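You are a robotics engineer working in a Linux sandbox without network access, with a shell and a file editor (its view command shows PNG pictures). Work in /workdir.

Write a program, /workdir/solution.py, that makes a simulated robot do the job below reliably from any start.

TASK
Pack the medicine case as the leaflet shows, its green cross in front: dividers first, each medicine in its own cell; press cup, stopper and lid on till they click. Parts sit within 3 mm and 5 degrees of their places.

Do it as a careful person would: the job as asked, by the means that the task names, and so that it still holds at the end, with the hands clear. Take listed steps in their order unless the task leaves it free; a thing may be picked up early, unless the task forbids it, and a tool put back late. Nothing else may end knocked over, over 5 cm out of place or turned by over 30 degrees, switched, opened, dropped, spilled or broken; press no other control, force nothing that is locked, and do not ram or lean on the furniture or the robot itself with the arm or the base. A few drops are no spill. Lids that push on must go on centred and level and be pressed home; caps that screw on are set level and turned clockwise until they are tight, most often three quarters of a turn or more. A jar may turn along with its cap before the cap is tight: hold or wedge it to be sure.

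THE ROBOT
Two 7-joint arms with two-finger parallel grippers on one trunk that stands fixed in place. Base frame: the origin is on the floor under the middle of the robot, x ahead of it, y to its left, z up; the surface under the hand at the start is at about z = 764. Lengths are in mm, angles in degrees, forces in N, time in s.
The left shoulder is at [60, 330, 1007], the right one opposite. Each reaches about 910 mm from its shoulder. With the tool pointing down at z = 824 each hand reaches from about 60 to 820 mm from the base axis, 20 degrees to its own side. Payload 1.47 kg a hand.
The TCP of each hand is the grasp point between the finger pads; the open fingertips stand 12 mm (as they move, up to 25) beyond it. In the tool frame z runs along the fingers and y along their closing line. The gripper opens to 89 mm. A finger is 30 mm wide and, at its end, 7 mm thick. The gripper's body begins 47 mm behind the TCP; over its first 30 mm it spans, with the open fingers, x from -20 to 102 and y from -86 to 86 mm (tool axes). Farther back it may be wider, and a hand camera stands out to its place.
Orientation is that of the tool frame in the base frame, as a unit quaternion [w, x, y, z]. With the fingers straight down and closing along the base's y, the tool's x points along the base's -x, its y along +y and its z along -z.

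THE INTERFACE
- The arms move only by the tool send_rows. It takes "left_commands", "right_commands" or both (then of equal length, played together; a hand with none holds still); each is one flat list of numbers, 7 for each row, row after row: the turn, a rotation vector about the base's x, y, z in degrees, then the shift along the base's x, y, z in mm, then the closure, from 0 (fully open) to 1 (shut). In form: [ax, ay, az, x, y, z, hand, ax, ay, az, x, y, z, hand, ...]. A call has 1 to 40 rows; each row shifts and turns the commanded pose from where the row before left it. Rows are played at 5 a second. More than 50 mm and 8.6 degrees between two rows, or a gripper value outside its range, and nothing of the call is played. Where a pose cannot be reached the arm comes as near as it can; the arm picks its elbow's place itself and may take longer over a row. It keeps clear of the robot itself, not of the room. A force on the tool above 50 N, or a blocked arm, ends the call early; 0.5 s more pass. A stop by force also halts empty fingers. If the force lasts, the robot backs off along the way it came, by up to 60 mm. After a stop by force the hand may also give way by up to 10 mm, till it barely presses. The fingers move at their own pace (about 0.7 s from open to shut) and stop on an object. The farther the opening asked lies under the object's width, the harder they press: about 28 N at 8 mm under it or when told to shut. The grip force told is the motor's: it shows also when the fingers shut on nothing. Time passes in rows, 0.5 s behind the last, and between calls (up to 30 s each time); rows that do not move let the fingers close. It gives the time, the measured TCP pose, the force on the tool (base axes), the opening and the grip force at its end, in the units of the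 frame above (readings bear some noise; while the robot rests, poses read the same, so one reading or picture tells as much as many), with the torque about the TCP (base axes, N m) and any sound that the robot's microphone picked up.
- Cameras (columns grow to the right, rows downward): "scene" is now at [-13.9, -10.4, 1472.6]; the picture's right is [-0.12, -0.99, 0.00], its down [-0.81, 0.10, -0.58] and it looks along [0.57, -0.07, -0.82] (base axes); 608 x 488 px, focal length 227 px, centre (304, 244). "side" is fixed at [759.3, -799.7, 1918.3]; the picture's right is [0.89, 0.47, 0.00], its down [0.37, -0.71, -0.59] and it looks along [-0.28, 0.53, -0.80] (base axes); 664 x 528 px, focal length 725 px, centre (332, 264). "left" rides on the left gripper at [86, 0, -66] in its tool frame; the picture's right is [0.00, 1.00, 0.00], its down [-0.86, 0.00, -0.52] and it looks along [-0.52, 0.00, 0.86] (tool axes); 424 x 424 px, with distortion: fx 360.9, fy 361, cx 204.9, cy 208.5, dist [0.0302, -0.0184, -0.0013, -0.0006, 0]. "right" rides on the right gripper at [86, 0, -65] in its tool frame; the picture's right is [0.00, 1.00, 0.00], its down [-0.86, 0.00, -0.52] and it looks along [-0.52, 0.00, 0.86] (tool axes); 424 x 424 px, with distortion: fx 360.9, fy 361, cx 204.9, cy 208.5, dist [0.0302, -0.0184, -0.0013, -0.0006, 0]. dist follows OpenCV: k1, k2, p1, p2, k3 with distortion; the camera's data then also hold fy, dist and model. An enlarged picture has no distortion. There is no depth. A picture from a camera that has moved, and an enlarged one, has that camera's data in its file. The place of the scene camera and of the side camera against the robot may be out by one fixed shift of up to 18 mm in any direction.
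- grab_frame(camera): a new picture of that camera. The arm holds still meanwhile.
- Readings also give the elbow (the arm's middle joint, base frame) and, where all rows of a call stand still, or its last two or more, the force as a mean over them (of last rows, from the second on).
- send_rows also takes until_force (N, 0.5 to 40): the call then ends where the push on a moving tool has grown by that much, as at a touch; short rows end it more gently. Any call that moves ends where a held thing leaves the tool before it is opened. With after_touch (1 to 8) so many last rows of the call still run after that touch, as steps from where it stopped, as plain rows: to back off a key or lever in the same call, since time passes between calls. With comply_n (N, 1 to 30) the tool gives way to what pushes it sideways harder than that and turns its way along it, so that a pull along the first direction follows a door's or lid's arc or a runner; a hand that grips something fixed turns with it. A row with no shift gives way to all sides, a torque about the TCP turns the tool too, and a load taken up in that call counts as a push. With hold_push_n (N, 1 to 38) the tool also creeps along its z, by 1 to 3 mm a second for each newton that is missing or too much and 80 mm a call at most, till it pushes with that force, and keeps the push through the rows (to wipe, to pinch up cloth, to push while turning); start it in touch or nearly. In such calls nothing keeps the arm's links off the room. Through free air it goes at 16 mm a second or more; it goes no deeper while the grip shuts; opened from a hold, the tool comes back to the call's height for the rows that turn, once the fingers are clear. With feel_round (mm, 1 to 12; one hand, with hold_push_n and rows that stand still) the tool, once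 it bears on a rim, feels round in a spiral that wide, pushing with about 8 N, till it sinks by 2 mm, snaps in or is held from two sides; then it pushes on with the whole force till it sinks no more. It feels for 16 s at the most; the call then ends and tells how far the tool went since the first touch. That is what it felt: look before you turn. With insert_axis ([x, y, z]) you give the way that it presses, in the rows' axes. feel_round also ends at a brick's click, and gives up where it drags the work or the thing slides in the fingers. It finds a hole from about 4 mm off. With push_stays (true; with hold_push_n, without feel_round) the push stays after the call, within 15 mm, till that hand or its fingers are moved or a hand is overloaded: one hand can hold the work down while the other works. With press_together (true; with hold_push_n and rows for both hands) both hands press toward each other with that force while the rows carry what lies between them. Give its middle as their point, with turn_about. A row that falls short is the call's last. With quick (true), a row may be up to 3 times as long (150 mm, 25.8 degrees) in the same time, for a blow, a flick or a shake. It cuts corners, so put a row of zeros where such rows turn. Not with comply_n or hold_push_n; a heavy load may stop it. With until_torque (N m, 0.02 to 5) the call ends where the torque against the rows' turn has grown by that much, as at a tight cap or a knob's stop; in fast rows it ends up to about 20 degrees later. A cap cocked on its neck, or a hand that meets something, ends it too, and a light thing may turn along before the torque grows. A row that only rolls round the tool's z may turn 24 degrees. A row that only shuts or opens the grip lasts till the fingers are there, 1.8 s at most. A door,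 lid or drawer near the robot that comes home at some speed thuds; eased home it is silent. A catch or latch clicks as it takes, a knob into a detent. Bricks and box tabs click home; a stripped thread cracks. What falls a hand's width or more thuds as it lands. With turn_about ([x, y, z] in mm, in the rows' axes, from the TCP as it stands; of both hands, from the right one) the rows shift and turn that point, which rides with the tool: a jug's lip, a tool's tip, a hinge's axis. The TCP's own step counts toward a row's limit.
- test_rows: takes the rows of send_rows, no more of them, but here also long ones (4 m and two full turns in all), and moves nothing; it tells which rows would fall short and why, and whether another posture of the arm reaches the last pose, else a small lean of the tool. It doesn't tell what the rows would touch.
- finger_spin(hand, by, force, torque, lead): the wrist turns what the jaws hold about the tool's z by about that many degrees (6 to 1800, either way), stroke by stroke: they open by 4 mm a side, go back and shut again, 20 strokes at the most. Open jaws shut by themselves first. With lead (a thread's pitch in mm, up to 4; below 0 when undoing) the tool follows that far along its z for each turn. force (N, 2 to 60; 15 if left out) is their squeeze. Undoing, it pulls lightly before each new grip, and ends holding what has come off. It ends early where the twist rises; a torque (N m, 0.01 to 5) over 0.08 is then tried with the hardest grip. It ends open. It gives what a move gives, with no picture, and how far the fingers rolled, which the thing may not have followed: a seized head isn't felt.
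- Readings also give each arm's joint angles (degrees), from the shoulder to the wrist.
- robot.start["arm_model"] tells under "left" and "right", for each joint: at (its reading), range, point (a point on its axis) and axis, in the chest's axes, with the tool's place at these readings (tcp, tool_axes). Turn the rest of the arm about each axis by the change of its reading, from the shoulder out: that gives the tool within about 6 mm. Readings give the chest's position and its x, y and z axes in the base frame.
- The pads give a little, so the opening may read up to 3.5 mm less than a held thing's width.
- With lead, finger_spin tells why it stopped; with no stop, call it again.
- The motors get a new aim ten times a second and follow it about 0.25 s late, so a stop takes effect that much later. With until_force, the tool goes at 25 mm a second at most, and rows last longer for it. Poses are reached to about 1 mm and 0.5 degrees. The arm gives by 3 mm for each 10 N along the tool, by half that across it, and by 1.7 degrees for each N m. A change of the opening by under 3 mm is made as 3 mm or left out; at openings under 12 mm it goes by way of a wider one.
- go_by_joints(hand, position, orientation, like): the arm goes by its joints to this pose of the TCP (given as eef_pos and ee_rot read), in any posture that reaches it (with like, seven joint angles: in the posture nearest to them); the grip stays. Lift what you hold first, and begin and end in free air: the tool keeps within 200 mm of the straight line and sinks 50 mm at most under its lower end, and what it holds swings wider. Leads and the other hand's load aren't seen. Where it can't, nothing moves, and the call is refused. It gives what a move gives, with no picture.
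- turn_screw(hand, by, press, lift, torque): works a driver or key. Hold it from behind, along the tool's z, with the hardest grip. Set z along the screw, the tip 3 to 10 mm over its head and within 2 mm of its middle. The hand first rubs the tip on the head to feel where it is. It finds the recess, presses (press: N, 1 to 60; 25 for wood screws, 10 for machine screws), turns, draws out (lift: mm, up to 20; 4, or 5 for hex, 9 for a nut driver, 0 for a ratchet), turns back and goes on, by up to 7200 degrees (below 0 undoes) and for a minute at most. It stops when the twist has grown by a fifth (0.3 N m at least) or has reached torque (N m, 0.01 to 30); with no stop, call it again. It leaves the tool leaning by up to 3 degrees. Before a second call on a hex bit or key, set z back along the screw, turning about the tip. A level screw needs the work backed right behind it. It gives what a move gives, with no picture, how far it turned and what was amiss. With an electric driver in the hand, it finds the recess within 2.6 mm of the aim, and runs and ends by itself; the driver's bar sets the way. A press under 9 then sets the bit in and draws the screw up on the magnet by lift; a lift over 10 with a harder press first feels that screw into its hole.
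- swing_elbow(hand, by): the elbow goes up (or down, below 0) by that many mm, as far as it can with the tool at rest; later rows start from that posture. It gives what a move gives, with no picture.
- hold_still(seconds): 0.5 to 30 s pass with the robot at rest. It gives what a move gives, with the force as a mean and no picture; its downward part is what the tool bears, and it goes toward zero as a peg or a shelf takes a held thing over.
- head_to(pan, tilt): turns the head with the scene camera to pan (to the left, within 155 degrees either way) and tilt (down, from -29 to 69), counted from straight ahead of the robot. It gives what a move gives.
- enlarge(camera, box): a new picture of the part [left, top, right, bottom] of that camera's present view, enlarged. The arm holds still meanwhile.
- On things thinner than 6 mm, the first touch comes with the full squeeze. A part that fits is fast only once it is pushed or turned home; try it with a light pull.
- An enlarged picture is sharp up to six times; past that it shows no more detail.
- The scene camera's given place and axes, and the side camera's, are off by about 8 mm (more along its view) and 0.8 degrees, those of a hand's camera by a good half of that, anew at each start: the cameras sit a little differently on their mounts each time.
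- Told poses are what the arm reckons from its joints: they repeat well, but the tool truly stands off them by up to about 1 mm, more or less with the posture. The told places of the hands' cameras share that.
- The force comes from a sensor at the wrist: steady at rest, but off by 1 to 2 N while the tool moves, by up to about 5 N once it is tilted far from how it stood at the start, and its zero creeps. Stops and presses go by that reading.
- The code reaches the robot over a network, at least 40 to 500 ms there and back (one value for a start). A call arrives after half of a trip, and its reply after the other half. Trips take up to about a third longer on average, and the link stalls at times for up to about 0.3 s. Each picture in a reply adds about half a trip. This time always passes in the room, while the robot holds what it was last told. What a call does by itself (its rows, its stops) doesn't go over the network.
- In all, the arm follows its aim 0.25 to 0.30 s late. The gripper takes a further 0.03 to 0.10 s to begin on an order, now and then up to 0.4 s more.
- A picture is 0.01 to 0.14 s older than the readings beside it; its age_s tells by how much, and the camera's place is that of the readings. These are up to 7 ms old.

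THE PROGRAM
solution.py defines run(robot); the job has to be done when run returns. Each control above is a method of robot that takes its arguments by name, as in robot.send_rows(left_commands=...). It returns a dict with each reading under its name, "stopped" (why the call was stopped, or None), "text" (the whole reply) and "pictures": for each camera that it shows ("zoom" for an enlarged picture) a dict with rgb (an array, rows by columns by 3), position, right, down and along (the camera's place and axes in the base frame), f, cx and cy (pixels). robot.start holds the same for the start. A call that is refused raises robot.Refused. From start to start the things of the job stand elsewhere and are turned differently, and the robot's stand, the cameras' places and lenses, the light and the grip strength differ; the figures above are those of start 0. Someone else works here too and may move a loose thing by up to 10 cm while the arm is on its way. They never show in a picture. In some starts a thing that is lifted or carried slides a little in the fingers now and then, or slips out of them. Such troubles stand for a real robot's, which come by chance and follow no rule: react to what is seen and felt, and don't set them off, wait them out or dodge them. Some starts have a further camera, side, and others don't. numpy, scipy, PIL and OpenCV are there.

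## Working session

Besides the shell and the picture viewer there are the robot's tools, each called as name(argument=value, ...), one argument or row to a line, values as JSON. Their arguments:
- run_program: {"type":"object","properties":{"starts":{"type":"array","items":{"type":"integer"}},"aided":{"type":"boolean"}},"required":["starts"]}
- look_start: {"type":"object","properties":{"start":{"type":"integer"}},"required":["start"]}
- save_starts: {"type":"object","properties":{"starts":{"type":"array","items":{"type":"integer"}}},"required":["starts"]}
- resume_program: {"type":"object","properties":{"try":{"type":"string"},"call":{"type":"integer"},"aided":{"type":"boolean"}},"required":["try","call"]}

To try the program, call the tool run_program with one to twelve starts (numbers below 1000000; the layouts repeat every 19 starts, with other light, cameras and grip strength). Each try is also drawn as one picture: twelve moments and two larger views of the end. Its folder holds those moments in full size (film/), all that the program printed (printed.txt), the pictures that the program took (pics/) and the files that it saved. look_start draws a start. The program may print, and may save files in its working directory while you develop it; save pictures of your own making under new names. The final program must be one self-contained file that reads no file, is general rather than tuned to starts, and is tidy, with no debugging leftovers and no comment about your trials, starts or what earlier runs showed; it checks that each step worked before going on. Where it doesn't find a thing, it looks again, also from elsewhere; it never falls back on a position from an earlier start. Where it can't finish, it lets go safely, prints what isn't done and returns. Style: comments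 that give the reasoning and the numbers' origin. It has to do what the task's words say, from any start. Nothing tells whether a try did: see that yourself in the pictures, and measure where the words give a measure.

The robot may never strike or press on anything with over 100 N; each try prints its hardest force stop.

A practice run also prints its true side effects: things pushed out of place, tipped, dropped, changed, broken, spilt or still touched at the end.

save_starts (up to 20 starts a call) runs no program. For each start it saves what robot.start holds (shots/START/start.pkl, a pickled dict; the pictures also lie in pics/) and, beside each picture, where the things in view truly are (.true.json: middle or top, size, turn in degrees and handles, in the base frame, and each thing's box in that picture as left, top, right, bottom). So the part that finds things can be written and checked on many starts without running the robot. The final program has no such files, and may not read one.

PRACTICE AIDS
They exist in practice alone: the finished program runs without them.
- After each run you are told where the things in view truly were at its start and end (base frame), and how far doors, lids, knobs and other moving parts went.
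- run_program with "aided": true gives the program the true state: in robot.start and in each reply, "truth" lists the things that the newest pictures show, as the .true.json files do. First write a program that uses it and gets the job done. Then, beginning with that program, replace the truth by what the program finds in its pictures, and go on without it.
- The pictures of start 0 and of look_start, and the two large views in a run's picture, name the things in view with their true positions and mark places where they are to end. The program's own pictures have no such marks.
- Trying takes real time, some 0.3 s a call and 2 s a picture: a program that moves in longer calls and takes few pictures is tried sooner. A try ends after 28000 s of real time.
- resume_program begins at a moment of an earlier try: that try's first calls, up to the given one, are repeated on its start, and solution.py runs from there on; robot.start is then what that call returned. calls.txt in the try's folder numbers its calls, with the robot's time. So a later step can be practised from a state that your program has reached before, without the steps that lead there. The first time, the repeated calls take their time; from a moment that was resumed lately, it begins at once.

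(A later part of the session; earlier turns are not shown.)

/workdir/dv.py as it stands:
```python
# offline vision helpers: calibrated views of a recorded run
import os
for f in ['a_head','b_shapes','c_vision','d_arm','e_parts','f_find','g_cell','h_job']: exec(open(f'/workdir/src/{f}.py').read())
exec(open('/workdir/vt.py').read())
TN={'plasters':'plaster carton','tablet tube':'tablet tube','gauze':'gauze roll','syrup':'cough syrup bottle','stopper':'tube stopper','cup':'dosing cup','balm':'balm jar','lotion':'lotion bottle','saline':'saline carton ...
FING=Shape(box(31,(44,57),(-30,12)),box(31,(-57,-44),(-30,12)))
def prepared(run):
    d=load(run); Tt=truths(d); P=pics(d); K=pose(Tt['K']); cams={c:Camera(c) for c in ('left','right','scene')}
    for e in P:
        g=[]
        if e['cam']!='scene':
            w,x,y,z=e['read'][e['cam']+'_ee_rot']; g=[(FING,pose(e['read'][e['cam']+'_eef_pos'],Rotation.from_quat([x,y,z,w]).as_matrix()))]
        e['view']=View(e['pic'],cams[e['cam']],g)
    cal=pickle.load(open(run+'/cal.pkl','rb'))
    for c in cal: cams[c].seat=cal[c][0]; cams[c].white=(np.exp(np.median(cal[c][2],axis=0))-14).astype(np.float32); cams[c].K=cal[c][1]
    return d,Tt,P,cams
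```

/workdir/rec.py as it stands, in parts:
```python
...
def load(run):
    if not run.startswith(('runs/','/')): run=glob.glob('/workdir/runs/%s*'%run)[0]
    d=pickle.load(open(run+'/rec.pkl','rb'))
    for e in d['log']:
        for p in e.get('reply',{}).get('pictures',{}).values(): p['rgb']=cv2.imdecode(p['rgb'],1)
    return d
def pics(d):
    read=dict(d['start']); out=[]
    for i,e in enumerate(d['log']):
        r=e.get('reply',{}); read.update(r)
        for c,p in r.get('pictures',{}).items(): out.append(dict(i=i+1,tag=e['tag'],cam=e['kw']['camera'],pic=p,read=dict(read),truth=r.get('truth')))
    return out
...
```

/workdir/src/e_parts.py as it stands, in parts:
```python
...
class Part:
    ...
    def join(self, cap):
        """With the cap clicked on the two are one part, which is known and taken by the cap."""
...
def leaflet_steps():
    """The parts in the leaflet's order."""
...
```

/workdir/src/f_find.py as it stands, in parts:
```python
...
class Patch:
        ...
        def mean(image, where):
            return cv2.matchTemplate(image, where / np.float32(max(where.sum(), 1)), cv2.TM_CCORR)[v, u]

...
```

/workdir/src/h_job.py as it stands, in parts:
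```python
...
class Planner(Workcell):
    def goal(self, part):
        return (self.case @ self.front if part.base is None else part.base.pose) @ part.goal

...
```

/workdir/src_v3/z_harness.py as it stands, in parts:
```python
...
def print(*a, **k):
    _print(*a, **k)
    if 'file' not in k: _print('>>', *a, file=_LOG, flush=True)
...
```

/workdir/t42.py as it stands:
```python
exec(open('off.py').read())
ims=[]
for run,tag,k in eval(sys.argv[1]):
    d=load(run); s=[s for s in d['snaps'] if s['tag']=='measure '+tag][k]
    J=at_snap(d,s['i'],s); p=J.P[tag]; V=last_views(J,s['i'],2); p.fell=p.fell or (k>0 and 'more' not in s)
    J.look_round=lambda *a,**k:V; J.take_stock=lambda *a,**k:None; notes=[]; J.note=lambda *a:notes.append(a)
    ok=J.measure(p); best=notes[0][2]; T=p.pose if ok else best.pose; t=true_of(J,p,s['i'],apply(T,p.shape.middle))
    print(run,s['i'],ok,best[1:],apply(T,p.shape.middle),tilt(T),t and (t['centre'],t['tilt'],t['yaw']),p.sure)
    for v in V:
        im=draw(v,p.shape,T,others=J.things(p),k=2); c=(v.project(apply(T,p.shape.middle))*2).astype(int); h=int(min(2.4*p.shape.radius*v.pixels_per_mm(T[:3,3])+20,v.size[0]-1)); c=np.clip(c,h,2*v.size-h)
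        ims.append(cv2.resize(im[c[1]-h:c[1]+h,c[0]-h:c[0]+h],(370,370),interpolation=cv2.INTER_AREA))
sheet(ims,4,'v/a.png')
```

View /workdir/runs/018_start83/film.png

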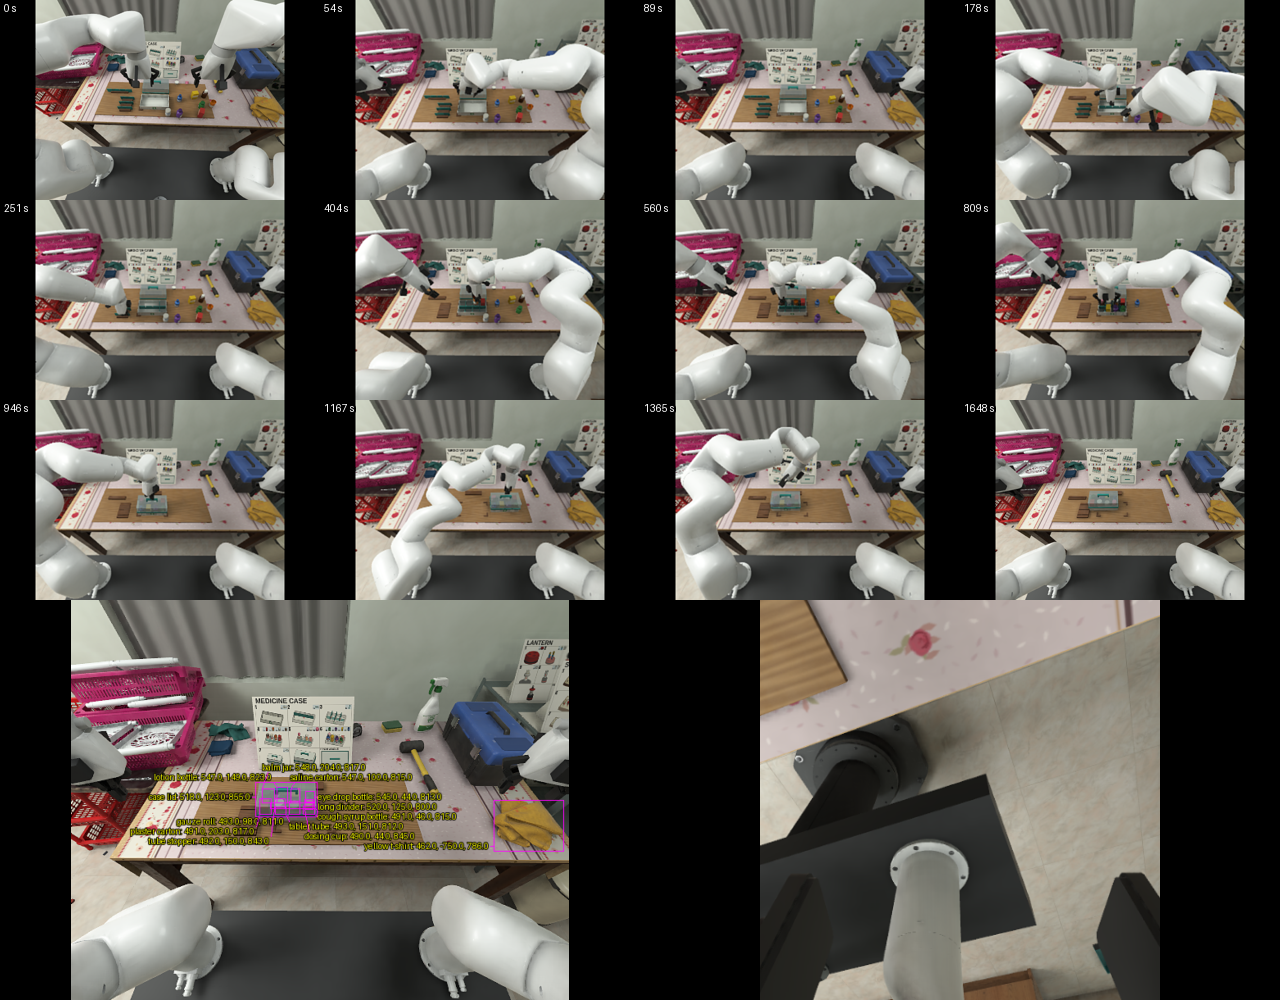

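```bash
cd /workdir && export OMP_NUM_THREADS=1 && python3 t42.py "[('runs/018_start79','gauze',0),('runs/018_start79','gauze',3),('runs/017_start62','gauze',0),('runs/018_start77','gauze',0)]"; python3 - <<'EOF'
exec(open('/workdir/off.py').read())
d=load('runs/018_start83')
for i in list(range(550,560))+list(range(588,597)):
    e=d['log'][i]; r=e.get('reply',{}); print(i+1,e['call'],r.get('t'),r.get('left_eef_pos'),r.get('left_wrist_force'),r.get('left_gripper_width'),r.get('heard'))
EOF
```

```text
runs/018_start79 263 False (0.3841232869948736, 0.7904718518257141, 2.0) [ 479.41 -193.11  804.59] 0.0 ([479.0, -193.0, 803.0], 0, -82.0) 9
runs/018_start79 278 False (0.4059213845674311, 0.7938373684883118, 2.0) [ 479.44 -193.33  804.55] 0.0 ([479.0, -193.0, 803.0], 0, -82.0) 9
runs/017_start62 253 False (0.3938901605905027, 0.7887139916419983, 2.0) [ 332.37 -383.86  803.15] 0.0 ([333.0, -382.0, 803.0], 0, 43.0) 9
runs/018_start77 253 True (0.604230941615791, 0.7436534762382507, 2.0) [ 376.02 -308.49  803.06] 0.0 ([376.0, -309.0, 803.0], 0, 67.0) 9.633281533406837
551 send_rows 916.1 [479.8, 60.0, 900.0] [-0.9, 0.9, 2.8] 12.0 None
552 send_rows 917.4 [480.1, 59.8, 899.9] [-2.2, 1.6, 6.2] 12.0 None
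553 send_rows 918.9 [480.1, 59.7, 899.8] [-2.1, 1.6, 13.1] 12.0 None
554 send_rows 920.2 [480.2, 59.7, 899.7] [-2.1, 2.4, 17.6] 12.0 None
555 send_rows 921.8 [480.0, 59.8, 900.0] [0.0, 0.1, -0.1] 12.0 None
556 send_rows 922.9 [480.0, 59.9, 899.9] [0.2, 0.2, -0.6] 29.7 snap
557 send_rows 924.6 [479.7, 60.3, 945.1] [0.0, 0.3, -0.6] 29.7 None
558 send_rows 925.9 [479.7, 60.3, 944.8] [0.1, 0.3, -0.6] 88.8 None
559 enlarge None None None None None
560 enlarge None None None None None
589 send_rows 976.1 [479.4, 60.2, 943.9] [0.2, 0.2, -0.7] 30.0 None
590 send_rows 978.6 [479.3, 60.2, 898.5] [0.3, 0.2, -0.6] 30.0 None
591 send_rows 979.9 [479.4, 60.2, 898.9] [0.8, 0.3, -0.3] 12.0 None
592 send_rows 981.4 [479.2, 60.2, 943.8] [0.0, 0.3, -7.5] 12.0 None
593 send_rows 982.5 [479.4, 59.8, 951.5] [0.2, 0.4, -7.5] 12.0 None
594 go_by_joints 987.0 [478.4, 60.2, 968.1] [0.0, 0.0, -7.2] 12.0 None
595 send_rows 987.9 [478.4, 60.2, 967.9] [0.2, 0.1, -7.3] 12.0 None
596 go_by_joints 991.1 [478.4, 60.3, 967.9] [0.2, 0.1, -7.2] 12.0 None
597 enlarge None None None None None
```

View /workdir/v/a.png

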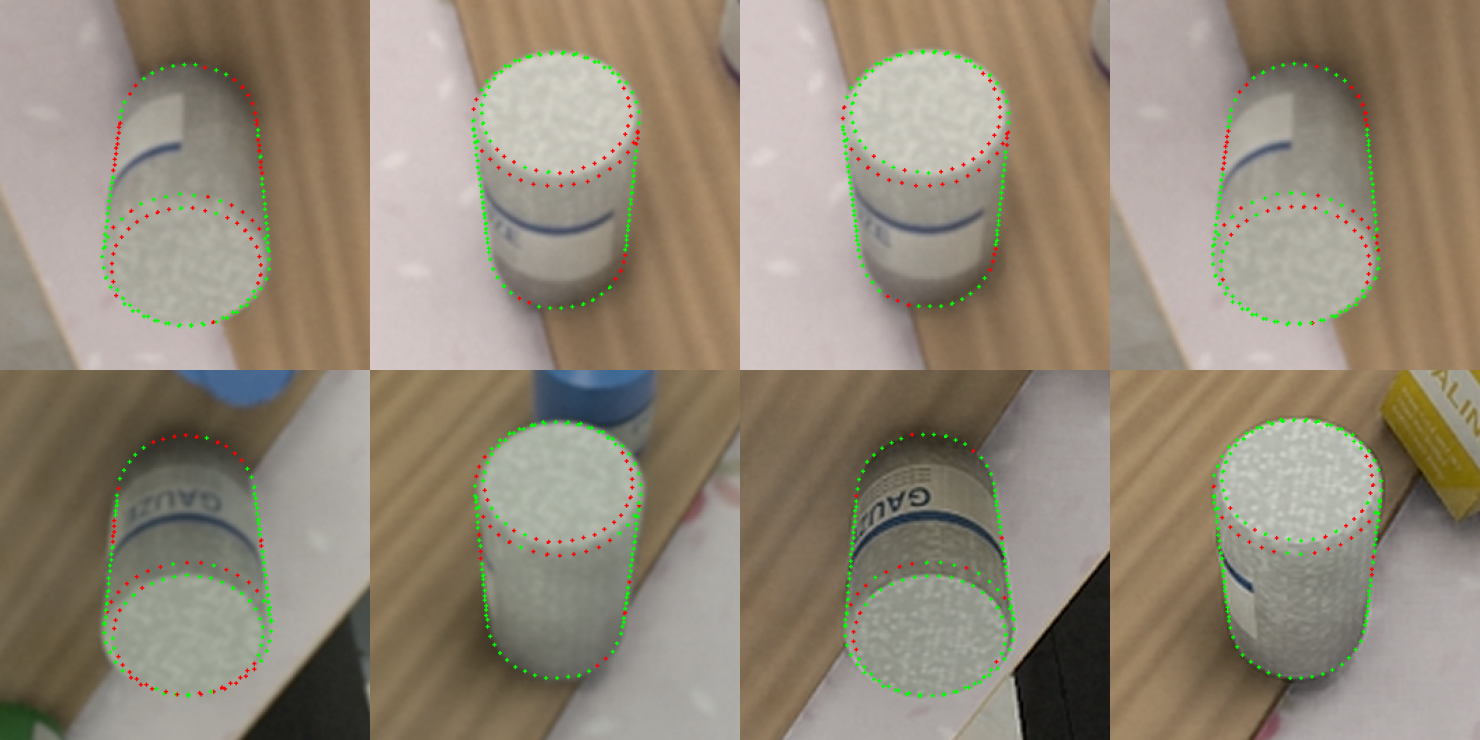

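```bash
cd /workdir && for s in 81; do n=$(grep -n "does not go in" runs/018_start$s/log.txt | head -1 | cut -d: -f1); sed -n "$((n-32)),$((n+22))p" runs/018_start$s/log.txt | cut -c1-150; done; for s in 82 86 92; do echo == $s; grep -B5 -A6 "not where it was" runs/018_start$s/log.txt | cut -c1-130; done
```

```text
c81 t176 hover long divider at [534.5 202.1 771.9] tilt 0.0 e0.63 c0.50 s0.6
c84 t182 closed long divider False 2.7 24.6 [ 0.8  0.3  0.2  0.   0.2 -0.1]
c92 t195 held long divider at [429.1 -86.5 834.9] tilt 2.1 e0.62 c0.71 s1.1 [-1.8  0.3  0.1  2.1 -0.1  0.2]
c95 t198 held long divider at [429.  -87.8 816.4] tilt 0.4 e0.66 c0.68 s1.1 [-1.2 -0.3 -1.2 -0.3 -0.2 -0.1]
c97 t206 down long divider 1.7 [-0.3 -0.2  1.3] [ 0.9 -0.   1.7  0.1 -0.3 -0.2]
c102 t211 inspect long divider at [428.9 -89.  775.7] tilt 0.0 e0.76 c0.50 s1.0
c102 t211 off long divider [-0.2 -0.2  0.2] 0.1
c108 t224 measure short divider 1 at [459.  120.7 771.8] tilt 0.0 e0.80 c0.51 s1.3 True
c108 t224 off short divider 1 [ 30.3 260.3  -3.7] 89.7
c108 t224 plan short divider 1 left 0.7 3 True False 0
c110 t228 hover short divider 1 at [459.4 121.1 772. ] tilt 0.0 e0.73 c0.70 s0.8
c113 t234 closed short divider 1 False 2.7 24.6 [-0.3 -0.3 -0.2 -0.1 -0.1  0.2]
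c121 t246 held short divider 1 at [ 427.9 -138.   833.5] tilt 2.1 e0.83 c0.68 s0.8 [-0.7 -1.2  2.   0.3  2.3  0.1]
c124 t252 held short divider 1 at [ 428.8 -138.6  814.6] tilt 1.3 e0.73 c0.70 s0.9 [ 0.4 -1.7  0.7 -0.2  1.3  2. ]
c126 t257 down short divider 1 32.1 [-0.1  0.1  1.2] [-0.  -0.1 32.1  0.1  0.1  0.1]
c127 t259 down short divider 1 31.7 [-0.1  0.3  1. ] [ 0.4 -0.1 31.7  0.   0.3 -0. ]
c130 t260 held short divider 1 at [ 428.8 -140.   814.4] tilt 0.2 e0.75 c0.69 s0.9 [-0.1 -0.   0.6  0.1 -0.1  0.2]
c132 t264 down short divider 1 30.4 [0.1 0.3 0.9] [-0.2  0.1 30.4  0.1  0.1 -0.2]
c133 t266 down short divider 1 30.3 [-0.2  0.2  0.8] [-0.  -0.1 30.3  0.   0.1 -0.1]
c136 t267 held short divider 1 at [ 429.9 -139.5  815.6] tilt 0.5 e0.72 c0.70 s0.9 [ 0.3  0.1 -0.4 -0.1  0.1 -0.1]
c138 t271 down short divider 1 32.4 [0. 0. 1.] [-0.2  0.2 32.4  0.1 -0.5 -0. ]
c139 t273 down short divider 1 31.1 [ 0.2 -0.2  0.2] [-0.4 -0.2 31.1 -0.1 -0.2 -0. ]
c140 t275 down short divider 1 30.2 [-0.3  0.   2.1] [ 0.9 -0.5 30.2 -0.4  0.1 -0.1]
c141 t276 down short divider 1 29.6 [-0.1  0.   0.5] [-0.2  0.1 29.6 -0.  -0.  -0.1]
c144 t278 held short divider 1 at [ 427.5 -139.7  815.9] tilt 1.4 e0.73 c0.71 s0.9 [-0.8  0.  -0.8 -0.  -1.6 -0. ]
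c146 t282 down short divider 1 31.8 [-0.3 -0.4  0.9] [-0.6  0.2 31.8 -0.3 -0.1  0.2]
c147 t284 down short divider 1 28.8 [-0.3 -0.4  0.2] [ 1.   0.  28.8  0.1  0.   0.1]
c148 t286 down short divider 1 26.9 [-0.3 -0.1  1.8] [ 0.1  0.4 26.9 -0.2  0.4 -0.1]
c149 t287 down short divider 1 26.6 [-0.5 -0.2  1.9] [-0.3 -0.5 26.6  0.   0.4  0.2]
c152 t288 held short divider 1 at [ 427.5 -140.2  817.8] tilt 3.2 e0.81 c0.70 s0.9 [-1.5  0.7 -2.6  0.2 -3.5 -0.5]
c154 t295 down short divider 1 31.8 [ 0.4 -0.3  0.9] [ 0.3  0.8 31.8  0.1 -0.6  0.4]
c155 t297 down short divider 1 31.8 [0.2 0.1 0.7] [ 0.2 -0.4 31.8  0.1 -0.5  0. ]
>> short divider 1: the short divider 1 does not go in
c171 t324 measure short divider 1 at [432.1 283.7 771.6] tilt 0.0 e0.74 c0.79 s2.0 True
c171 t324 off short divider 1 [  3.2 424.4  -3.9] 1.5
c171 t324 plan short divider 1 left 0.5 3 True False 0
c176 t334 hover short divider 1 at [432.4 283.6 771.6] tilt 0.0 e0.77 c0.58 s1.0
c179 t340 closed short divider 1 False 2.7 24.4 [ 0.1  0.   0.2 -0.1  0.1 -0.1]
c187 t352 held short divider 1 at [ 426.3 -138.8  832.5] tilt 4.3 e0.84 c0.72 s0.8 [ 3.1  1.7  3.1 -0.1  4.4 -0.3]
c190 t358 held short divider 1 at [ 428.8 -140.5  815.3] tilt 0.2 e0.82 c0.70 s0.9 [-0.   0.2 -0.1 -0.1 -0.1  0.1]
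c192 t366 down short divider 1 0.7 [0.1 1.1 0.2] [ 0.3  0.3  0.7  0.2 -0.  -0. ]
c197 t370 inspect short divider 1 at [ 431.3 -140.4  775.3] tilt 0.0 e0.74 c0.79 s1.2
c197 t370 off short divider 1 [ 2.4 -0.1  0. ] 0.1
c204 t384 measure short divider 2 at [413.4 120.5 771.8] tilt 0.0 e0.83 c0.71 s1.7 True
c204 t384 off short divider 2 [-15.8 210.1  -3.6] 89.9
c204 t384 plan short divider 2 left 0.8 3 True False 0
c207 t394 hover short divider 2 at [414.3 121.  771.9] tilt 0.0 e0.78 c0.69 s0.8
c210 t400 closed short divider 2 False 3.1 24.5 [-0.2 -0.1  0.2  0.1 -0.1  0.2]
c216 t409 held short divider 2 at [427.8 -88.1 834.1] tilt 1.5 e0.81 c0.71 s0.8 [-1.5 -1.3  1.1  0.3  1.3  0.4]
c219 t412 held short divider 2 at [429.3 -89.3 815.4] tilt 0.2 e0.81 c0.71 s0.9 [ 0.3 -0.3 -0.2  0.   0.   0.1]
c221 t420 down short divider 2 0.4 [-0.2  0.2  0.9] [ 0.3  0.6  0.4 -0.1 -0.   0.1]
c226 t425 inspect short divider 2 at [431.3 -89.3 775.4] tilt 0.0 e0.67 c0.79 s1.3
c226 t425 off short divider 2 [ 2.4 -0.   0.2] 0.1
c231 t435 measure short divider 3 at [368.  121.  771.7] tilt 0.0 e0.79 c0.66 s1.5 True
c231 t435 off short divider 3 [-60.9 159.4  -3.4] 89.9
== 82
c217 t406 off plasters [-0.4  0.3 -0.1] 1.1
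c231 t430 measure tablet tube at [ 605.6 -250.1  772. ] tilt 0.0 e0.62 c0.79 s2.0 True
c231 t430 off tablet tube [  -2.  -286.    -2.4] 0.0
c231 t430 plan tablet tube right 1.5 36 True False 0
c242 t451 hover tablet tube at [ 604.6 -249.2  771.9] tilt 0.0 e0.19 c0.00 s1.0
>> tablet tube: the tablet tube is not where it was
c249 t460 measure tablet tube at [ 627.8 -267.5  772.4] tilt 0.0 e0.21 c0.02 s2.0 False
c249 t460 stock tablet tube at [ 680.  -293.8  772.9] tilt 0.0 e0.59 c0.68 s2.0
c256 t471 measure tablet tube at [ 680.6 -293.8  772.3] tilt 0.0 e0.60 c0.80 s2.0 True
c256 t471 off tablet tube [  73.  -329.7   -2.1] 0.0
c256 t471 plan tablet tube right 1.5 36 True False 0
c258 t476 hover tablet tube at [ 679.8 -293.8  771.9] tilt 0.0 e0.66 c0.74 s1.0
== 86
c68 t114 stock stopper at [ 535.1 -239.6  771.2] tilt 0.0 e0.58 c0.84 s4.3
c77 t158 measure long divider at [535.8 200.5 771.3] tilt 0.0 e0.75 c0.62 s1.6 True
c77 t158 off long divider [106.  290.2  -3.3] 0.1
c77 t158 plan long divider left 1.2 3 True False 0
c81 t166 hover long divider at [535.1 203.4 771.9] tilt 0.0 e0.85 c0.37 s0.5
>> long divider: the long divider is not where it was
c85 t174 measure long divider at [535.8 200.5 770.6] tilt 0.0 e0.74 c0.60 s1.3 True
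c85 t174 off long divider [106.  290.3  -4. ] 0.0
c85 t174 plan long divider left 2.0 3 True False 0
c87 t178 hover long divider at [535.2 199.8 770.6] tilt 0.0 e0.84 c0.33 s0.5
c90 t184 closed long divider False 2.8 24.8 [-0.3 -0.3  0.3 -0.   0.2  0.1]
c98 t194 held long divider at [429.3 -88.8 834.4] tilt 1.0 e0.67 c0.64 s1.1 [-0.6  0.3  0.2  0.8 -0.2 -0. ]
== 92
c386 t798 measure stopper at [ 748.6 -264.5  773.1] tilt 0.0 e0.58 c0.85 s2.0 True
c386 t798 off stopper [  91.4 -245.7  -51. ] 0.0
c386 t798 off stopper [  91.4 -245.7  -51. ] 0.0
c386 t798 plan stopper right 2.6 36 True False 10
c391 t808 hover stopper at [ 748.2 -262.9  773.1] tilt 0.0 e0.11 c0.00 s1.0
>> stopper: the stopper is not where it was
c397 t817 measure stopper at [ 751.8 -263.8  773.7] tilt 0.0 e0.13 c0.00 s2.0 False
c397 t817 stock stopper at [ 694.7 -211.4  772.9] tilt 0.0 e0.58 c0.83 s2.0
c404 t827 measure stopper at [ 694.4 -210.9  773.4] tilt 0.0 e0.57 c0.81 s2.0 True
c404 t827 off stopper [  37.1 -192.1  -50.8] 0.0
c404 t827 off stopper [  37.1 -192.1  -50.8] 0.0
c404 t827 plan stopper right 2.4 36 True False 0
```

```bash
cd /workdir && for s in 95 92 85 93; do echo == $s; grep -B1 -A9 "^>>.*left the tool" runs/018_start$s/log.txt | grep -v " off " | cut -c1-130; done
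```

```text
== 95
  [c191 stopped] stopped (right hand): the held thing left the tool; the commanded pose is now the measured
>> plasters: the right arm stopped: stopped (right hand): the held thing left the tool; the commanded pose is now the measured one
c196 t332 stock plasters at [ 426.8 -119.8  770.4] tilt 0.0 e0.87 c0.77 s1.0
c210 t358 measure plasters at [ 426.8 -119.9  772.2] tilt 0.0 e0.62 c0.77 s3.8 True
c210 t358 stock gauze at [ 329.1 -218.   772.1] tilt 0.0 e0.50 c0.79 s2.4
c214 t369 measure plasters at [ 426.6 -120.2  771.8] tilt 0.0 e0.70 c0.67 s2.0 True
c214 t369 plan plasters right 0.1 31 True False 0
c216 t374 hover plasters at [ 425.9 -120.2  771. ] tilt 0.0 e0.79 c0.83 s1.0
c219 t379 closed plasters False 30.4 8.6 [-0.3 -0.2  0.1 -0.   0.2  0. ]
c224 t384 held plasters at [457.6 -68.9 835.7] tilt 0.4 e0.54 c0.73 s1.4 [ 0.9  0.7 -0.2 -0.  -0.2  1.3]
--
  [c449 heard] thud
>> cup: the right arm stopped: stopped in row 4 (right hand): the held thing left the tool; the commanded pose is now the measured
c454 t761 stock cup at [ 728.6 -314.9  784.3] tilt 172.8 e0.59 c0.67 s1.0
c469 t782 measure cup at [ 727.  -314.1  765.1] tilt 4.7 e0.48 c0.73 s4.0 True
c469 t782 flipped cup 177.0 0.1
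c478 t800 measure cup at [ 726.4 -313.9  765.3] tilt 5.0 e0.52 c0.71 s4.0 True
c478 t800 flipped cup 175.9 0.1
c478 t800 plan cup right 12.1 30.1 False False 56
c483 t819 hover cup at [ 726.5 -315.5  782.9] tilt 175.9 e0.46 c0.78 s1.0
--
  [c770 stopped] stopped in row 2 (left hand): the held thing left the tool; the commanded pose is now the 
>> lid: the left arm stopped: stopped in row 2 (left hand): the held thing left the tool; the commanded pose is now the measured o
c775 t1300 stock lid at [590.2   7.9 769. ] tilt 0.0 e0.77 c0.79 s1.0
c786 t1316 measure lid at [590.4   8.  770.4] tilt 0.0 e0.57 c0.84 s4.0 True
c793 t1332 inspect plasters at [457.4 -66.6 774.9] tilt 0.0 e0.73 c0.72 s2.3
c793 t1332 inspect tablet tube at [458.2 -16.  776.4] tilt 0.0 e0.63 c0.79 s3.0
c793 t1332 inspect gauze at [457.3  33.6 775.5] tilt 0.0 e0.59 c0.61 s2.5
c793 t1332 inspect syrup at [458.7  85.5 775.6] tilt 0.0 e0.74 c0.88 s3.0
== 92
  [c86 stopped] stopped in row 4 (left hand): the held thing left the tool; the commanded pose is now the 
>> long divider: the left arm stopped: stopped in row 4 (left hand): the held thing left the tool; the commanded pose is now the m
c91 t190 stock long divider at [731.6 297.8 772.9] tilt 7.5 e0.86 c0.63 s0.9
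c105 t215 measure long divider at [735.6 298.1 771.5] tilt 0.0 e0.76 c0.51 s3.2 True
c114 t258 measure long divider at [735.4 298.2 771.7] tilt 0.0 e0.77 c0.58 s1.6 True
c114 t258 plan long divider left 2.5 3 True False 0
c116 t280 hover long divider at [735.3 297.6 771.5] tilt 0.0 e0.88 c0.36 s0.4
c119 t286 closed long divider False 2.9 25.0 [-0.   0.3 -0.1 -0.2  0.   0.2]
c127 t301 held long divider at [631.4   7.3 831.8] tilt 1.3 e0.72 c0.65 s1.2 [-1.7  0.5  3.3 -1.3 -0.4  0.2]
c130 t307 held long divider at [630.9   9.4 815. ] tilt 0.2 e0.68 c0.68 s1.2 [ 0.3  0.5  0.5  0.   0.2 -0.2]
--
  [c149 stopped] stopped in row 4 (left hand): the held thing left the tool; the commanded pose is now the 
>> short divider 1: the left arm stopped: stopped in row 4 (left hand): the held thing left the tool; the commanded pose is now th
c154 t354 stock short divider 1 at [661. 216. 770.] tilt 0.0 e0.91 c0.70 s1.0
c166 t373 measure short divider 1 at [660.7 216.6 771.6] tilt 0.0 e0.80 c0.64 s2.7 True
c170 t390 measure short divider 1 at [660.8 216.3 771.6] tilt 0.0 e0.84 c0.52 s1.3 True
c170 t390 plan short divider 1 left 1.4 3 True False 0
c172 t400 hover short divider 1 at [660.9 216.5 771.7] tilt 0.0 e0.90 c0.66 s0.8
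c175 t406 closed short divider 1 False 2.9 24.8 [ 0.3 -0.2  0.   0.1  0.1 -0.1]
c182 t417 held short divider 1 at [629.5 -41.9 834.7] tilt 0.9 e0.75 c0.78 s1.3 [-1.4 -0.3  0.4  1.   0.2 -0. ]
c185 t420 held short divider 1 at [630.9 -42.7 815.4] tilt 0.2 e0.71 c0.73 s1.3 [ 0.3  0.5 -0.5  0.2 -0.  -0.1]
== 85
  [c80 stopped] stopped in row 3 (left hand): the held thing left the tool; the commanded pose is now the 
>> long divider: the left arm stopped: stopped in row 3 (left hand): the held thing left the tool; the commanded pose is now the m
c85 t194 stock long divider at [586.7 268.4 776.3] tilt 0.0 e0.80 c0.52 s0.9
c94 t209 measure long divider at [586.5 250.9 771.3] tilt 0.0 e0.66 c0.59 s2.6 True
c98 t245 measure long divider at [586.8 251.3 771.2] tilt 0.0 e0.75 c0.61 s1.7 True
c98 t245 plan long divider left 2.0 3 True False 0
c100 t264 hover long divider at [587.  250.  771.2] tilt 0.0 e0.79 c0.48 s0.7
c103 t270 closed long divider False 3.2 24.9 [-0.6 -0.2 -0.6  0.1  0.2  0. ]
c110 t284 held long divider at [481.7 -38.3 835.7] tilt 1.7 e0.78 c0.68 s1.0 [ 1.1  1.2 -0.1 -1.2 -0.7  0. ]
c113 t288 held long divider at [481.4 -38.5 815.2] tilt 0.4 e0.78 c0.70 s1.0 [ 0.7  0.4 -0.4 -0.2  0.2 -0.2]
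== 93
  [c120 stopped] stopped (left hand): the held thing left the tool; the commanded pose is now the measured 
>> short divider 1: the left arm stopped: stopped (left hand): the held thing left the tool; the commanded pose is now the measure
c125 t255 stock short divider 1 at [600.3 195.1 773.8] tilt 88.1 e0.85 c0.82 s1.0
c137 t274 measure short divider 1 at [599.8 195.2 773.6] tilt 90.0 e0.74 c0.87 s3.9 True
c144 t295 measure short divider 1 at [599.5 195.6 773.7] tilt 90.6 e0.66 c0.86 s2.0 True
c144 t295 plan short divider 1 left 5.9 34 True True 1
c151 t311 hover short divider 1 at [599.6 195.3 773.8] tilt 90.6 e0.75 c0.82 s1.0
c155 t320 closed short divider 1 False 34.0 15.3 [ 1.  -0.8 -2.1 -0.  -0.2 -0.2]
c165 t337 held short divider 1 at [ 645.6 -163.5  891.5] tilt 45.2 e0.76 c0.75 s1.0 [-2.3 -0.4  1.7 -0.3  0.1  0.1]
c170 t347 closed short divider 1 False 3.2 24.0 [-0.1 -0.3 -0.3  0.1  0.1 -0.2]
```

```bash
cd /workdir && export OMP_NUM_THREADS=1 && cat > t57.py <<'EOF'
# scores of all measures/inspects in logs against the truth
exec(open('off.py').read())
import re
np.set_printoptions(precision=1,suppress=True,linewidth=200)
rows=[]
for run in sorted(sum([glob.glob('runs/%s*'%a) for a in sys.argv[1:]],[])):
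    d=load(run); P=[e for e in pics(d) if e['cam']!='scene']; parts={p.name:p for p in leaflet_steps()}
    for l in open(run+'/log.txt'):
        m=re.match(r'c(\d+) t\d+ (measure|inspect|hover|held) (.*?) at \[(.*?)\] tilt (\S+) e(\S+) c(\S+) s(\S+)',l)
        if not m: continue
        i=int(m[1]); name=m[3]; pos=np.array(m[4].split(),float); tl=float(m[5]); p=parts[name]
        E=[e for e in P if e['i']<=i][-2:]; C=[t for e in E for t in e['truth'] or [] if t['name']==TN.get(name,'short divider')]
        if not C: continue
        t=min(C,key=lambda t:np.linalg.norm(np.array(t['centre'])-pos))
        if tl<3: err=np.linalg.norm(np.array(t['centre'])[:2]-pos[:2])
        else: err=abs(np.linalg.norm(np.array(t['centre'])-pos)-p.shape.middle[2])
        rows.append((run[-6:],i,m[2],name,float(m[6]),float(m[7]),err,tl,t['tilt']))
    del d,P
pickle.dump(rows,open('t57.pkl','wb'))
EOF
python3 t57.py 018 && python3 - <<'EOF'
import pickle,numpy as np
R=pickle.load(open('/workdir/t57.pkl','rb'))
for kind in ('measure','inspect','hover','held'):
    G=[r for r in R if r[2]==kind and r[6]<3 and not (r[0].endswith('79') and r[3]=='gauze' and r[1]>270) and not (r[0].endswith('83') and r[1]>600)]
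    print(kind,len(G)); 
    for r in sorted(G,key=lambda r:r[4]+0.7*r[5])[:6]: print('   ok  ',r[:4],'e%.2f c%.2f m%.2f'%(r[4],r[5],r[4]+.7*r[5]),'err %.1f'%r[6])
    for r in [r for r in R if r[2]==kind and r[6]>=3 and not (r[0].endswith('83') and r[1]>600) and not (r[0].endswith('79') and r[1]>270)][:12]: print('   BAD ',r[:4],'e%.2f c%.2f m%.2f'%(r[4],r[5],r[4]+.7*r[5]),'err %.1f tilt %.0f/%.0f'%r[6:])
EOF
python3 - <<'EOF'
exec(open('/workdir/off.py').read())
import re
for run in sorted(glob.glob('runs/018*')):
    d=load(run); out=[]
    for s in d['snaps']:
        if s['tag'].startswith('closed'):
            a=[k for k,v in enumerate(s['arms']) if v[4]<88]; 
            i=s['i']; kw=d['log'][i].get('kw',{}); n='left' if 'left_commands' in kw else 'right'
            try: out.append('%s %.1f'%(s['tag'][7:12],d['log'][i]['reply'][n+'_wrist_force'][2]-d['log'][i-3]['reply'][n+'_wrist_force'][2]))
            except Exception: pass
    print(run[-2:],', '.join(out[4:]))
EOF
```

```text
measure 243
   ok   ('tart85', 339, 'measure', 'syrup') e0.44 c0.28 m0.64 err 1.1
   ok   ('tart79', 198, 'measure', 'plasters') e0.54 c0.53 m0.91 err 0.9
   ok   ('tart79', 263, 'measure', 'gauze') e0.38 c0.79 m0.93 err 0.4
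   ok   ('tart79', 268, 'measure', 'gauze') e0.38 c0.79 m0.93 err 0.4
   ok   ('tart86', 337, 'measure', 'syrup') e0.54 c0.58 m0.95 err 0.9
   ok   ('tart92', 571, 'measure', 'lotion') e0.51 c0.63 m0.95 err 1.3
   BAD  ('tart82', 249, 'measure', 'tablet tube') e0.21 c0.02 m0.22 err 59.0 tilt 0/0
   BAD  ('tart82', 568, 'measure', 'lid') e0.58 c0.81 m1.15 err 3.3 tilt 2/0
   BAD  ('tart92', 397, 'measure', 'stopper') e0.13 c0.00 m0.13 err 79.0 tilt 0/0
inspect 262
   ok   ('tart86', 332, 'inspect', 'syrup') e0.44 c0.58 m0.85 err 1.5
   ok   ('tart83', 337, 'inspect', 'syrup') e0.50 c0.59 m0.91 err 1.8
   ok   ('tart86', 492, 'inspect', 'balm') e0.39 c0.78 m0.94 err 0.3
   ok   ('tart93', 635, 'inspect', 'gauze') e0.49 c0.64 m0.94 err 1.6
   ok   ('tart83', 527, 'inspect', 'gauze') e0.53 c0.59 m0.94 err 0.5
   ok   ('tart86', 400, 'inspect', 'tablet tube') e0.44 c0.72 m0.94 err 2.2
   BAD  ('tart79', 164, 'inspect', 'short divider 2') e0.72 c0.83 m1.30 err 3.2 tilt 0/0
   BAD  ('tart79', 191, 'inspect', 'short divider 3') e0.76 c0.82 m1.33 err 3.5 tilt 0/0
   BAD  ('tart82', 191, 'inspect', 'short divider 3') e0.67 c0.80 m1.23 err 3.4 tilt 0/0
   BAD  ('tart83', 187, 'inspect', 'short divider 3') e0.78 c0.77 m1.32 err 3.7 tilt 0/0
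   BAD  ('tart83', 276, 'inspect', 'gauze') e0.54 c0.71 m1.04 err 3.1 tilt 3/0
   BAD  ('tart86', 137, 'inspect', 'short divider 1') e0.69 c0.80 m1.25 err 3.1 tilt 0/0
   BAD  ('tart88', 185, 'inspect', 'short divider 3') e0.82 c0.81 m1.39 err 3.4 tilt 0/0
   BAD  ('tart92', 471, 'inspect', 'syrup') e0.51 c0.75 m1.03 err 3.4 tilt 0/0
   BAD  ('tart93', 249, 'inspect', 'short divider 3') e0.76 c0.81 m1.33 err 3.7 tilt 0/0
hover 196
   ok   ('tart92', 391, 'hover', 'stopper') e0.11 c0.00 m0.11 err 0.2
   ok   ('tart82', 242, 'hover', 'tablet tube') e0.19 c0.00 m0.19 err 1.8
   ok   ('tart77', 256, 'hover', 'gauze') e0.47 c0.40 m0.75 err 0.5
   ok   ('tart93', 81, 'hover', 'long divider') e0.60 c0.38 m0.87 err 1.1
   ok   ('tart93', 319, 'hover', 'gauze') e0.53 c0.51 m0.89 err 1.6
   ok   ('tart86', 280, 'hover', 'gauze') e0.48 c0.61 m0.91 err 0.2
   BAD  ('tart82', 498, 'hover', 'saline') e0.74 c0.83 m1.32 err 3.1 tilt 17/16
   BAD  ('tart82', 571, 'hover', 'lid') e0.36 c0.75 m0.88 err 3.3 tilt 2/0
   BAD  ('tart86', 81, 'hover', 'long divider') e0.85 c0.37 m1.11 err 3.4 tilt 0/0
held 381
   ok   ('tart92', 336, 'held', 'gauze') e0.52 c0.46 m0.84 err 1.1
   ok   ('tart86', 225, 'held', 'plasters') e0.54 c0.50 m0.89 err 1.1
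   ok   ('tart86', 228, 'held', 'plasters') e0.55 c0.50 m0.90 err 0.9
   ok   ('tart86', 325, 'held', 'syrup') e0.49 c0.62 m0.92 err 1.3
   ok   ('tart92', 339, 'held', 'gauze') e0.55 c0.54 m0.93 err 0.8
   ok   ('tart86', 322, 'held', 'syrup') e0.49 c0.64 m0.94 err 1.0
   BAD  ('tart81', 130, 'held', 'short divider 1') e0.75 c0.69 m1.23 err 3.2 tilt 0/1
   BAD  ('tart81', 144, 'held', 'short divider 1') e0.73 c0.71 m1.23 err 3.6 tilt 1/3
   BAD  ('tart82', 583, 'held', 'lid') e0.55 c0.71 m1.05 err 4.2 tilt 2/1
   BAD  ('tart92', 556, 'held', 'lotion') e0.49 c0.61 m0.92 err 3.6 tilt 2/0
77 plast -0.2, table -0.3, gauze 0.3, syrup -1.4, stopp -0.4, cup 0.1, balm -0.5, lotio -0.8, salin -1.0, eye d -0.2, lid -1.1
79 plast -0.5, table -0.3
81 short -0.4, plast -0.4, table 0.0, gauze -0.3, syrup -1.0, stopp -0.4, cup -0.1, balm -1.2, lotio -1.0, lotio -0.6, salin -0.4, eye d -0.2, lid -1.0
82 plast -0.5, table -1.0, gauze 0.0, syrup -1.0, stopp -0.1, cup -0.4, balm -1.1, lotio -0.8, salin 0.0, eye d -0.5, lid -1.4
83 plast -0.2, table -1.0, gauze 0.0, gauze -0.5, syrup -0.8, stopp 0.0, cup -0.1, balm -0.6, lotio -1.1, salin -0.8, eye d -0.5, lid -1.8, lid -6.8, lid -6.5, lid -7.1, lid -6.8, lid -6.6, lid -7.0, lid -7.1
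85 short -0.4, plast -0.4, table -0.5, gauze -0.2, syrup -0.8, syrup -0.8, stopp -0.3, cup -0.4, balm -0.4, lotio -1.1, salin -0.6, eye d -0.3, lid -1.2
86 plast -0.5, table -0.3, gauze 0.0, syrup -0.9, syrup -1.4, stopp 0.0, cup -0.3, balm -0.8, lotio -1.0, salin -0.5, eye d 0.2, eye d 0.2, lid -1.4
88 plast 0.2, table -0.4, gauze -0.5, syrup -0.8, stopp -0.4, cup -0.4, balm -0.8, lotio -0.8, salin -0.8, eye d -0.3, lid -1.5
90 plast 0.4, table -0.3, gauze -0.4, syrup -0.4, stopp 0.1, cup 0.0, balm -0.5, lotio -0.8, salin -0.2, eye d -0.4, eye d -1.1, eye d -0.6, lid -1.1
92 short -0.4, short -0.1, plast -0.2, table -0.4, gauze -0.3, syrup -0.8, stopp -0.2, cup 0.0, syrup -1.2, balm -0.5, lotio -0.9, lotio -1.0, salin -0.7, eye d -0.6, table -0.5, lid -1.1
93 short -0.2, short -0.2, plast 0.0, table -0.3, gauze -0.4, syrup -0.9, stopp -0.4, cup 0.2, balm -0.4, lotio -0.7, lotio -0.8, salin -0.3, eye d -0.1, lid -1.2
95 plast -0.4, plast 0.1, table -0.5, table -0.1, table 0.0, gauze -0.2, syrup -1.1, stopp 0.1, cup -0.2, cup 0.0, cup -0.1, cup -0.2, balm -1.0, lotio -0.9, lotio -0.3, salin -0.4, eye d -0.4, lid -1.3, lid -1.4
```

```bash
cd /workdir && export OMP_NUM_THREADS=1 && cat > t58.py <<'EOF'
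# measured offsets from the place against the true ones (case taken from the truth, or the dividers)
exec(open('off.py').read())
import re
np.set_printoptions(precision=1,suppress=True,linewidth=200)
rows=[]
for run in sorted(sum([glob.glob('runs/%s*'%a) for a in sys.argv[1:]],[])):
    d=load(run); P=[e for e in pics(d) if e['cam']!='scene']; parts={p.name:p for p in leaflet_steps()}; last=''
    for l in open(run+'/log.txt'):
        m=re.match(r'c(\d+) t\d+ off (.*?) \[(.*?)\] (\S+)',l); prev,last=last,l
        if not m or ' off ' in prev: continue
        i=int(m[1]); name=m[2]; off=np.array(m[3].split(),float); p=parts[name]
        if p.kind=='divider' or p.clicks or np.abs(off[:2]).max()>8 or (run.endswith('83') and i>600): continue
        E=[e for e in P if e['i']<=i][-2:]; TT={t['name']:t for e in E for t in e['truth'] or []}
        if TN[name] not in TT: continue
        K=TT.get('medicine case') or TT.get('long divider')
        if not K: continue
        true=np.array(TT[TN[name]]['centre'])[:2]-np.array(K['centre'])[:2]-p.goal[:2,3]
        rows.append((run[-2:],i,prev.split()[2],name,off[:2],true,float(m[4]),TT[TN[name]]['tilt'],'medicine case' in TT))
    del d,P
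E=np.array([r[4]-r[5] for r in rows]); print(len(rows),'error mean',E.mean(0),'sd',E.std(0),'true offsets sd',np.std([r[5] for r in rows],axis=0), 'case seen',np.mean([r[8] for r in rows]))
for r in rows:
    if np.linalg.norm(r[4])>1.9 or np.linalg.norm(r[5])>2.1 or r[6]>3: print(*r)
EOF
python3 t58.py 018; python3 t42.py "[('runs/018_start85','syrup',1),('runs/018_start86','syrup',1)]"; grep -n syrup runs/018_start85/log.txt | cut -c1-130
```

```text
216 error mean [ 0.1 -0.1] sd [0.6 0.5] true offsets sd [0.8 0.7] case seen 1.0
82 384 inspect tablet tube [ 1.5 -1.6] [ 1.8 -0.6] 0.0 0 True
82 558 inspect tablet tube [ 1.2 -1.5] [ 1.8 -1.6] 0.0 0 True
83 276 inspect gauze [ 2.9 -1.6] [ 2.8 -1.4] 2.9 0 True
83 284 measure gauze [ 3.1 -2.2] [ 2.8 -1.4] 0.1 0 True
86 337 measure syrup [ 0.7 -2.5] [ 0.8 -2.1] 0.0 0 True
88 548 inspect plasters [-1.3  1.6] [-1.2  2.1] 0.4 0 True
92 314 inspect tablet tube [-0.9 -1.7] [-1.2 -1.6] 0.1 0 True
92 432 inspect tablet tube [-0.2 -0.1] [-2.2 -1.6] 0.1 0 True
92 471 inspect syrup [5.5 0.5] [ 2.8 -0.1] 0.1 0 True
92 478 measure syrup [2.3 0.2] [ 2.8 -0.1] 0.1 0 True
92 626 inspect saline [0.7 0.1] [ 2.2 -0.4] 0.6 0 True
92 673 inspect plasters [-0.6  1.9] [-1.2  1.1] 0.1 0 True
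92 673 inspect tablet tube [-2.1 -1.1] [-2.2 -1.6] 0.1 0 True
92 673 inspect balm [ 2.2 -0.7] [ 1.2 -0.9] 0.1 0 True
92 673 inspect saline [ 1.6 -0.1] [ 2.2 -0.4] 0.5 0 True
92 685 measure tablet tube [-2.6 -1.4] [-2.2 -1.6] 0.1 0 True
92 713 measure balm [ 1.9 -0.7] [ 1.2 -0.9] 0.1 0 True
runs/018_start85 339 False (0.4364401111424378, 0.28462159633636475, 2.0) [ 448.83 -313.26  809.36] 0.0 ([448.0, -314.0, 809.0], 0, -42.0) 1.662225885014553
runs/018_start86 337 True (0.5411124828720082, 0.5829739570617676, 1.7040770053863525) [458.22 -17.27 811.93] 0.0 ([459.0, -17.0, 813.0], 0, -100.0) 10.28905987967006
21:c68 t126 stock syrup at [ 397.2 -489.6  781.6] tilt 89.8 e0.59 c0.55 s2.4
108:c309 t655 measure syrup at [ 399.  -489.6  783.2] tilt 90.1 e0.66 c0.57 s4.0 True
109:c309 t655 off syrup [-110.  -564.3  -28.6] 90.1
110:c309 t655 plan syrup right 8.8 40 False False 40
111:c312 t669 hover syrup at [ 398.6 -488.7  783.3] tilt 90.1 e0.73 c0.57 s1.0
112:c315 t675 closed syrup False 38.4 19.4 [-0.1 -0.2 -0.1 -0.2 -0.   0.1]
113:c324 t691 held syrup at [ 447.8 -314.1  798. ] tilt 0.4 e0.67 c0.56 s1.3 [-2.   0.1  1.7 -0.1  0.3 -0.1]
114:c327 t694 held syrup at [ 448.1 -314.   778.9] tilt 0.2 e0.62 c0.57 s1.3 [-0.3  0.2  0.1 -0.1  0.   0.1]
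115:c329 t700 down syrup -2.0 [-0.1  0.4  1.1] [ 0.   0.2 -2.   0.2 -0.2 -0.1]
116:c339 t717 measure syrup at [ 448.8 -313.3  772.4] tilt 0.0 e0.44 c0.28 s2.0 False
117:c341 t723 stock syrup at [ 434.8 -388.   772.1] tilt 0.0 e0.63 c0.62 s1.0
118:c346 t731 measure syrup at [ 434.5 -388.4  771.9] tilt 0.0 e0.70 c0.57 s2.0 True
119:c346 t731 off syrup [ -73.4 -426.    -2.8] 0.0
120:c346 t731 plan syrup right 0.2 23.2 True False 0
121:c349 t740 hover syrup at [ 434.5 -388.   772. ] tilt 0.0 e0.62 c0.57 s1.0
122:c352 t746 closed syrup False 22.8 22.3 [-0.  -0.6 -0.1  0.1 -0.1 -0. ]
123:c360 t761 held syrup at [507.4  38.7 854.4] tilt 0.2 e0.64 c0.65 s1.8 [-1.1 -0.3  0.7 -0.1 -0.1 -0.3]
124:c363 t766 held syrup at [508.7  36.7 814.7] tilt 0.4 e0.65 c0.62 s1.7 [ 0.4 -0.1 -0.3 -0.   0.2  0.2]
125:c365 t774 down syrup 1.1 [ 0.2 -0.1  1. ] [ 0.4  0.5  1.1  0.2 -0.1  0.2]
126:c370 t779 inspect syrup at [508.6  38.3 775. ] tilt 0.0 e0.64 c0.60 s1.6
127:c370 t779 off syrup [0.3 0.8 0.4] 0.0
169:c469 t958 measure syrup at [509.   38.4 775.6] tilt 0.0 e0.69 c0.87 s2.0 True
170:c469 t958 off syrup [0.4 0.7 0.7] 0.0
217:c601 t1216 inspect syrup at [508.9  38.  776. ] tilt 0.0 e0.74 c0.74 s3.0
218:c601 t1216 off syrup [0.6 1.  0.7] 0.0
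```

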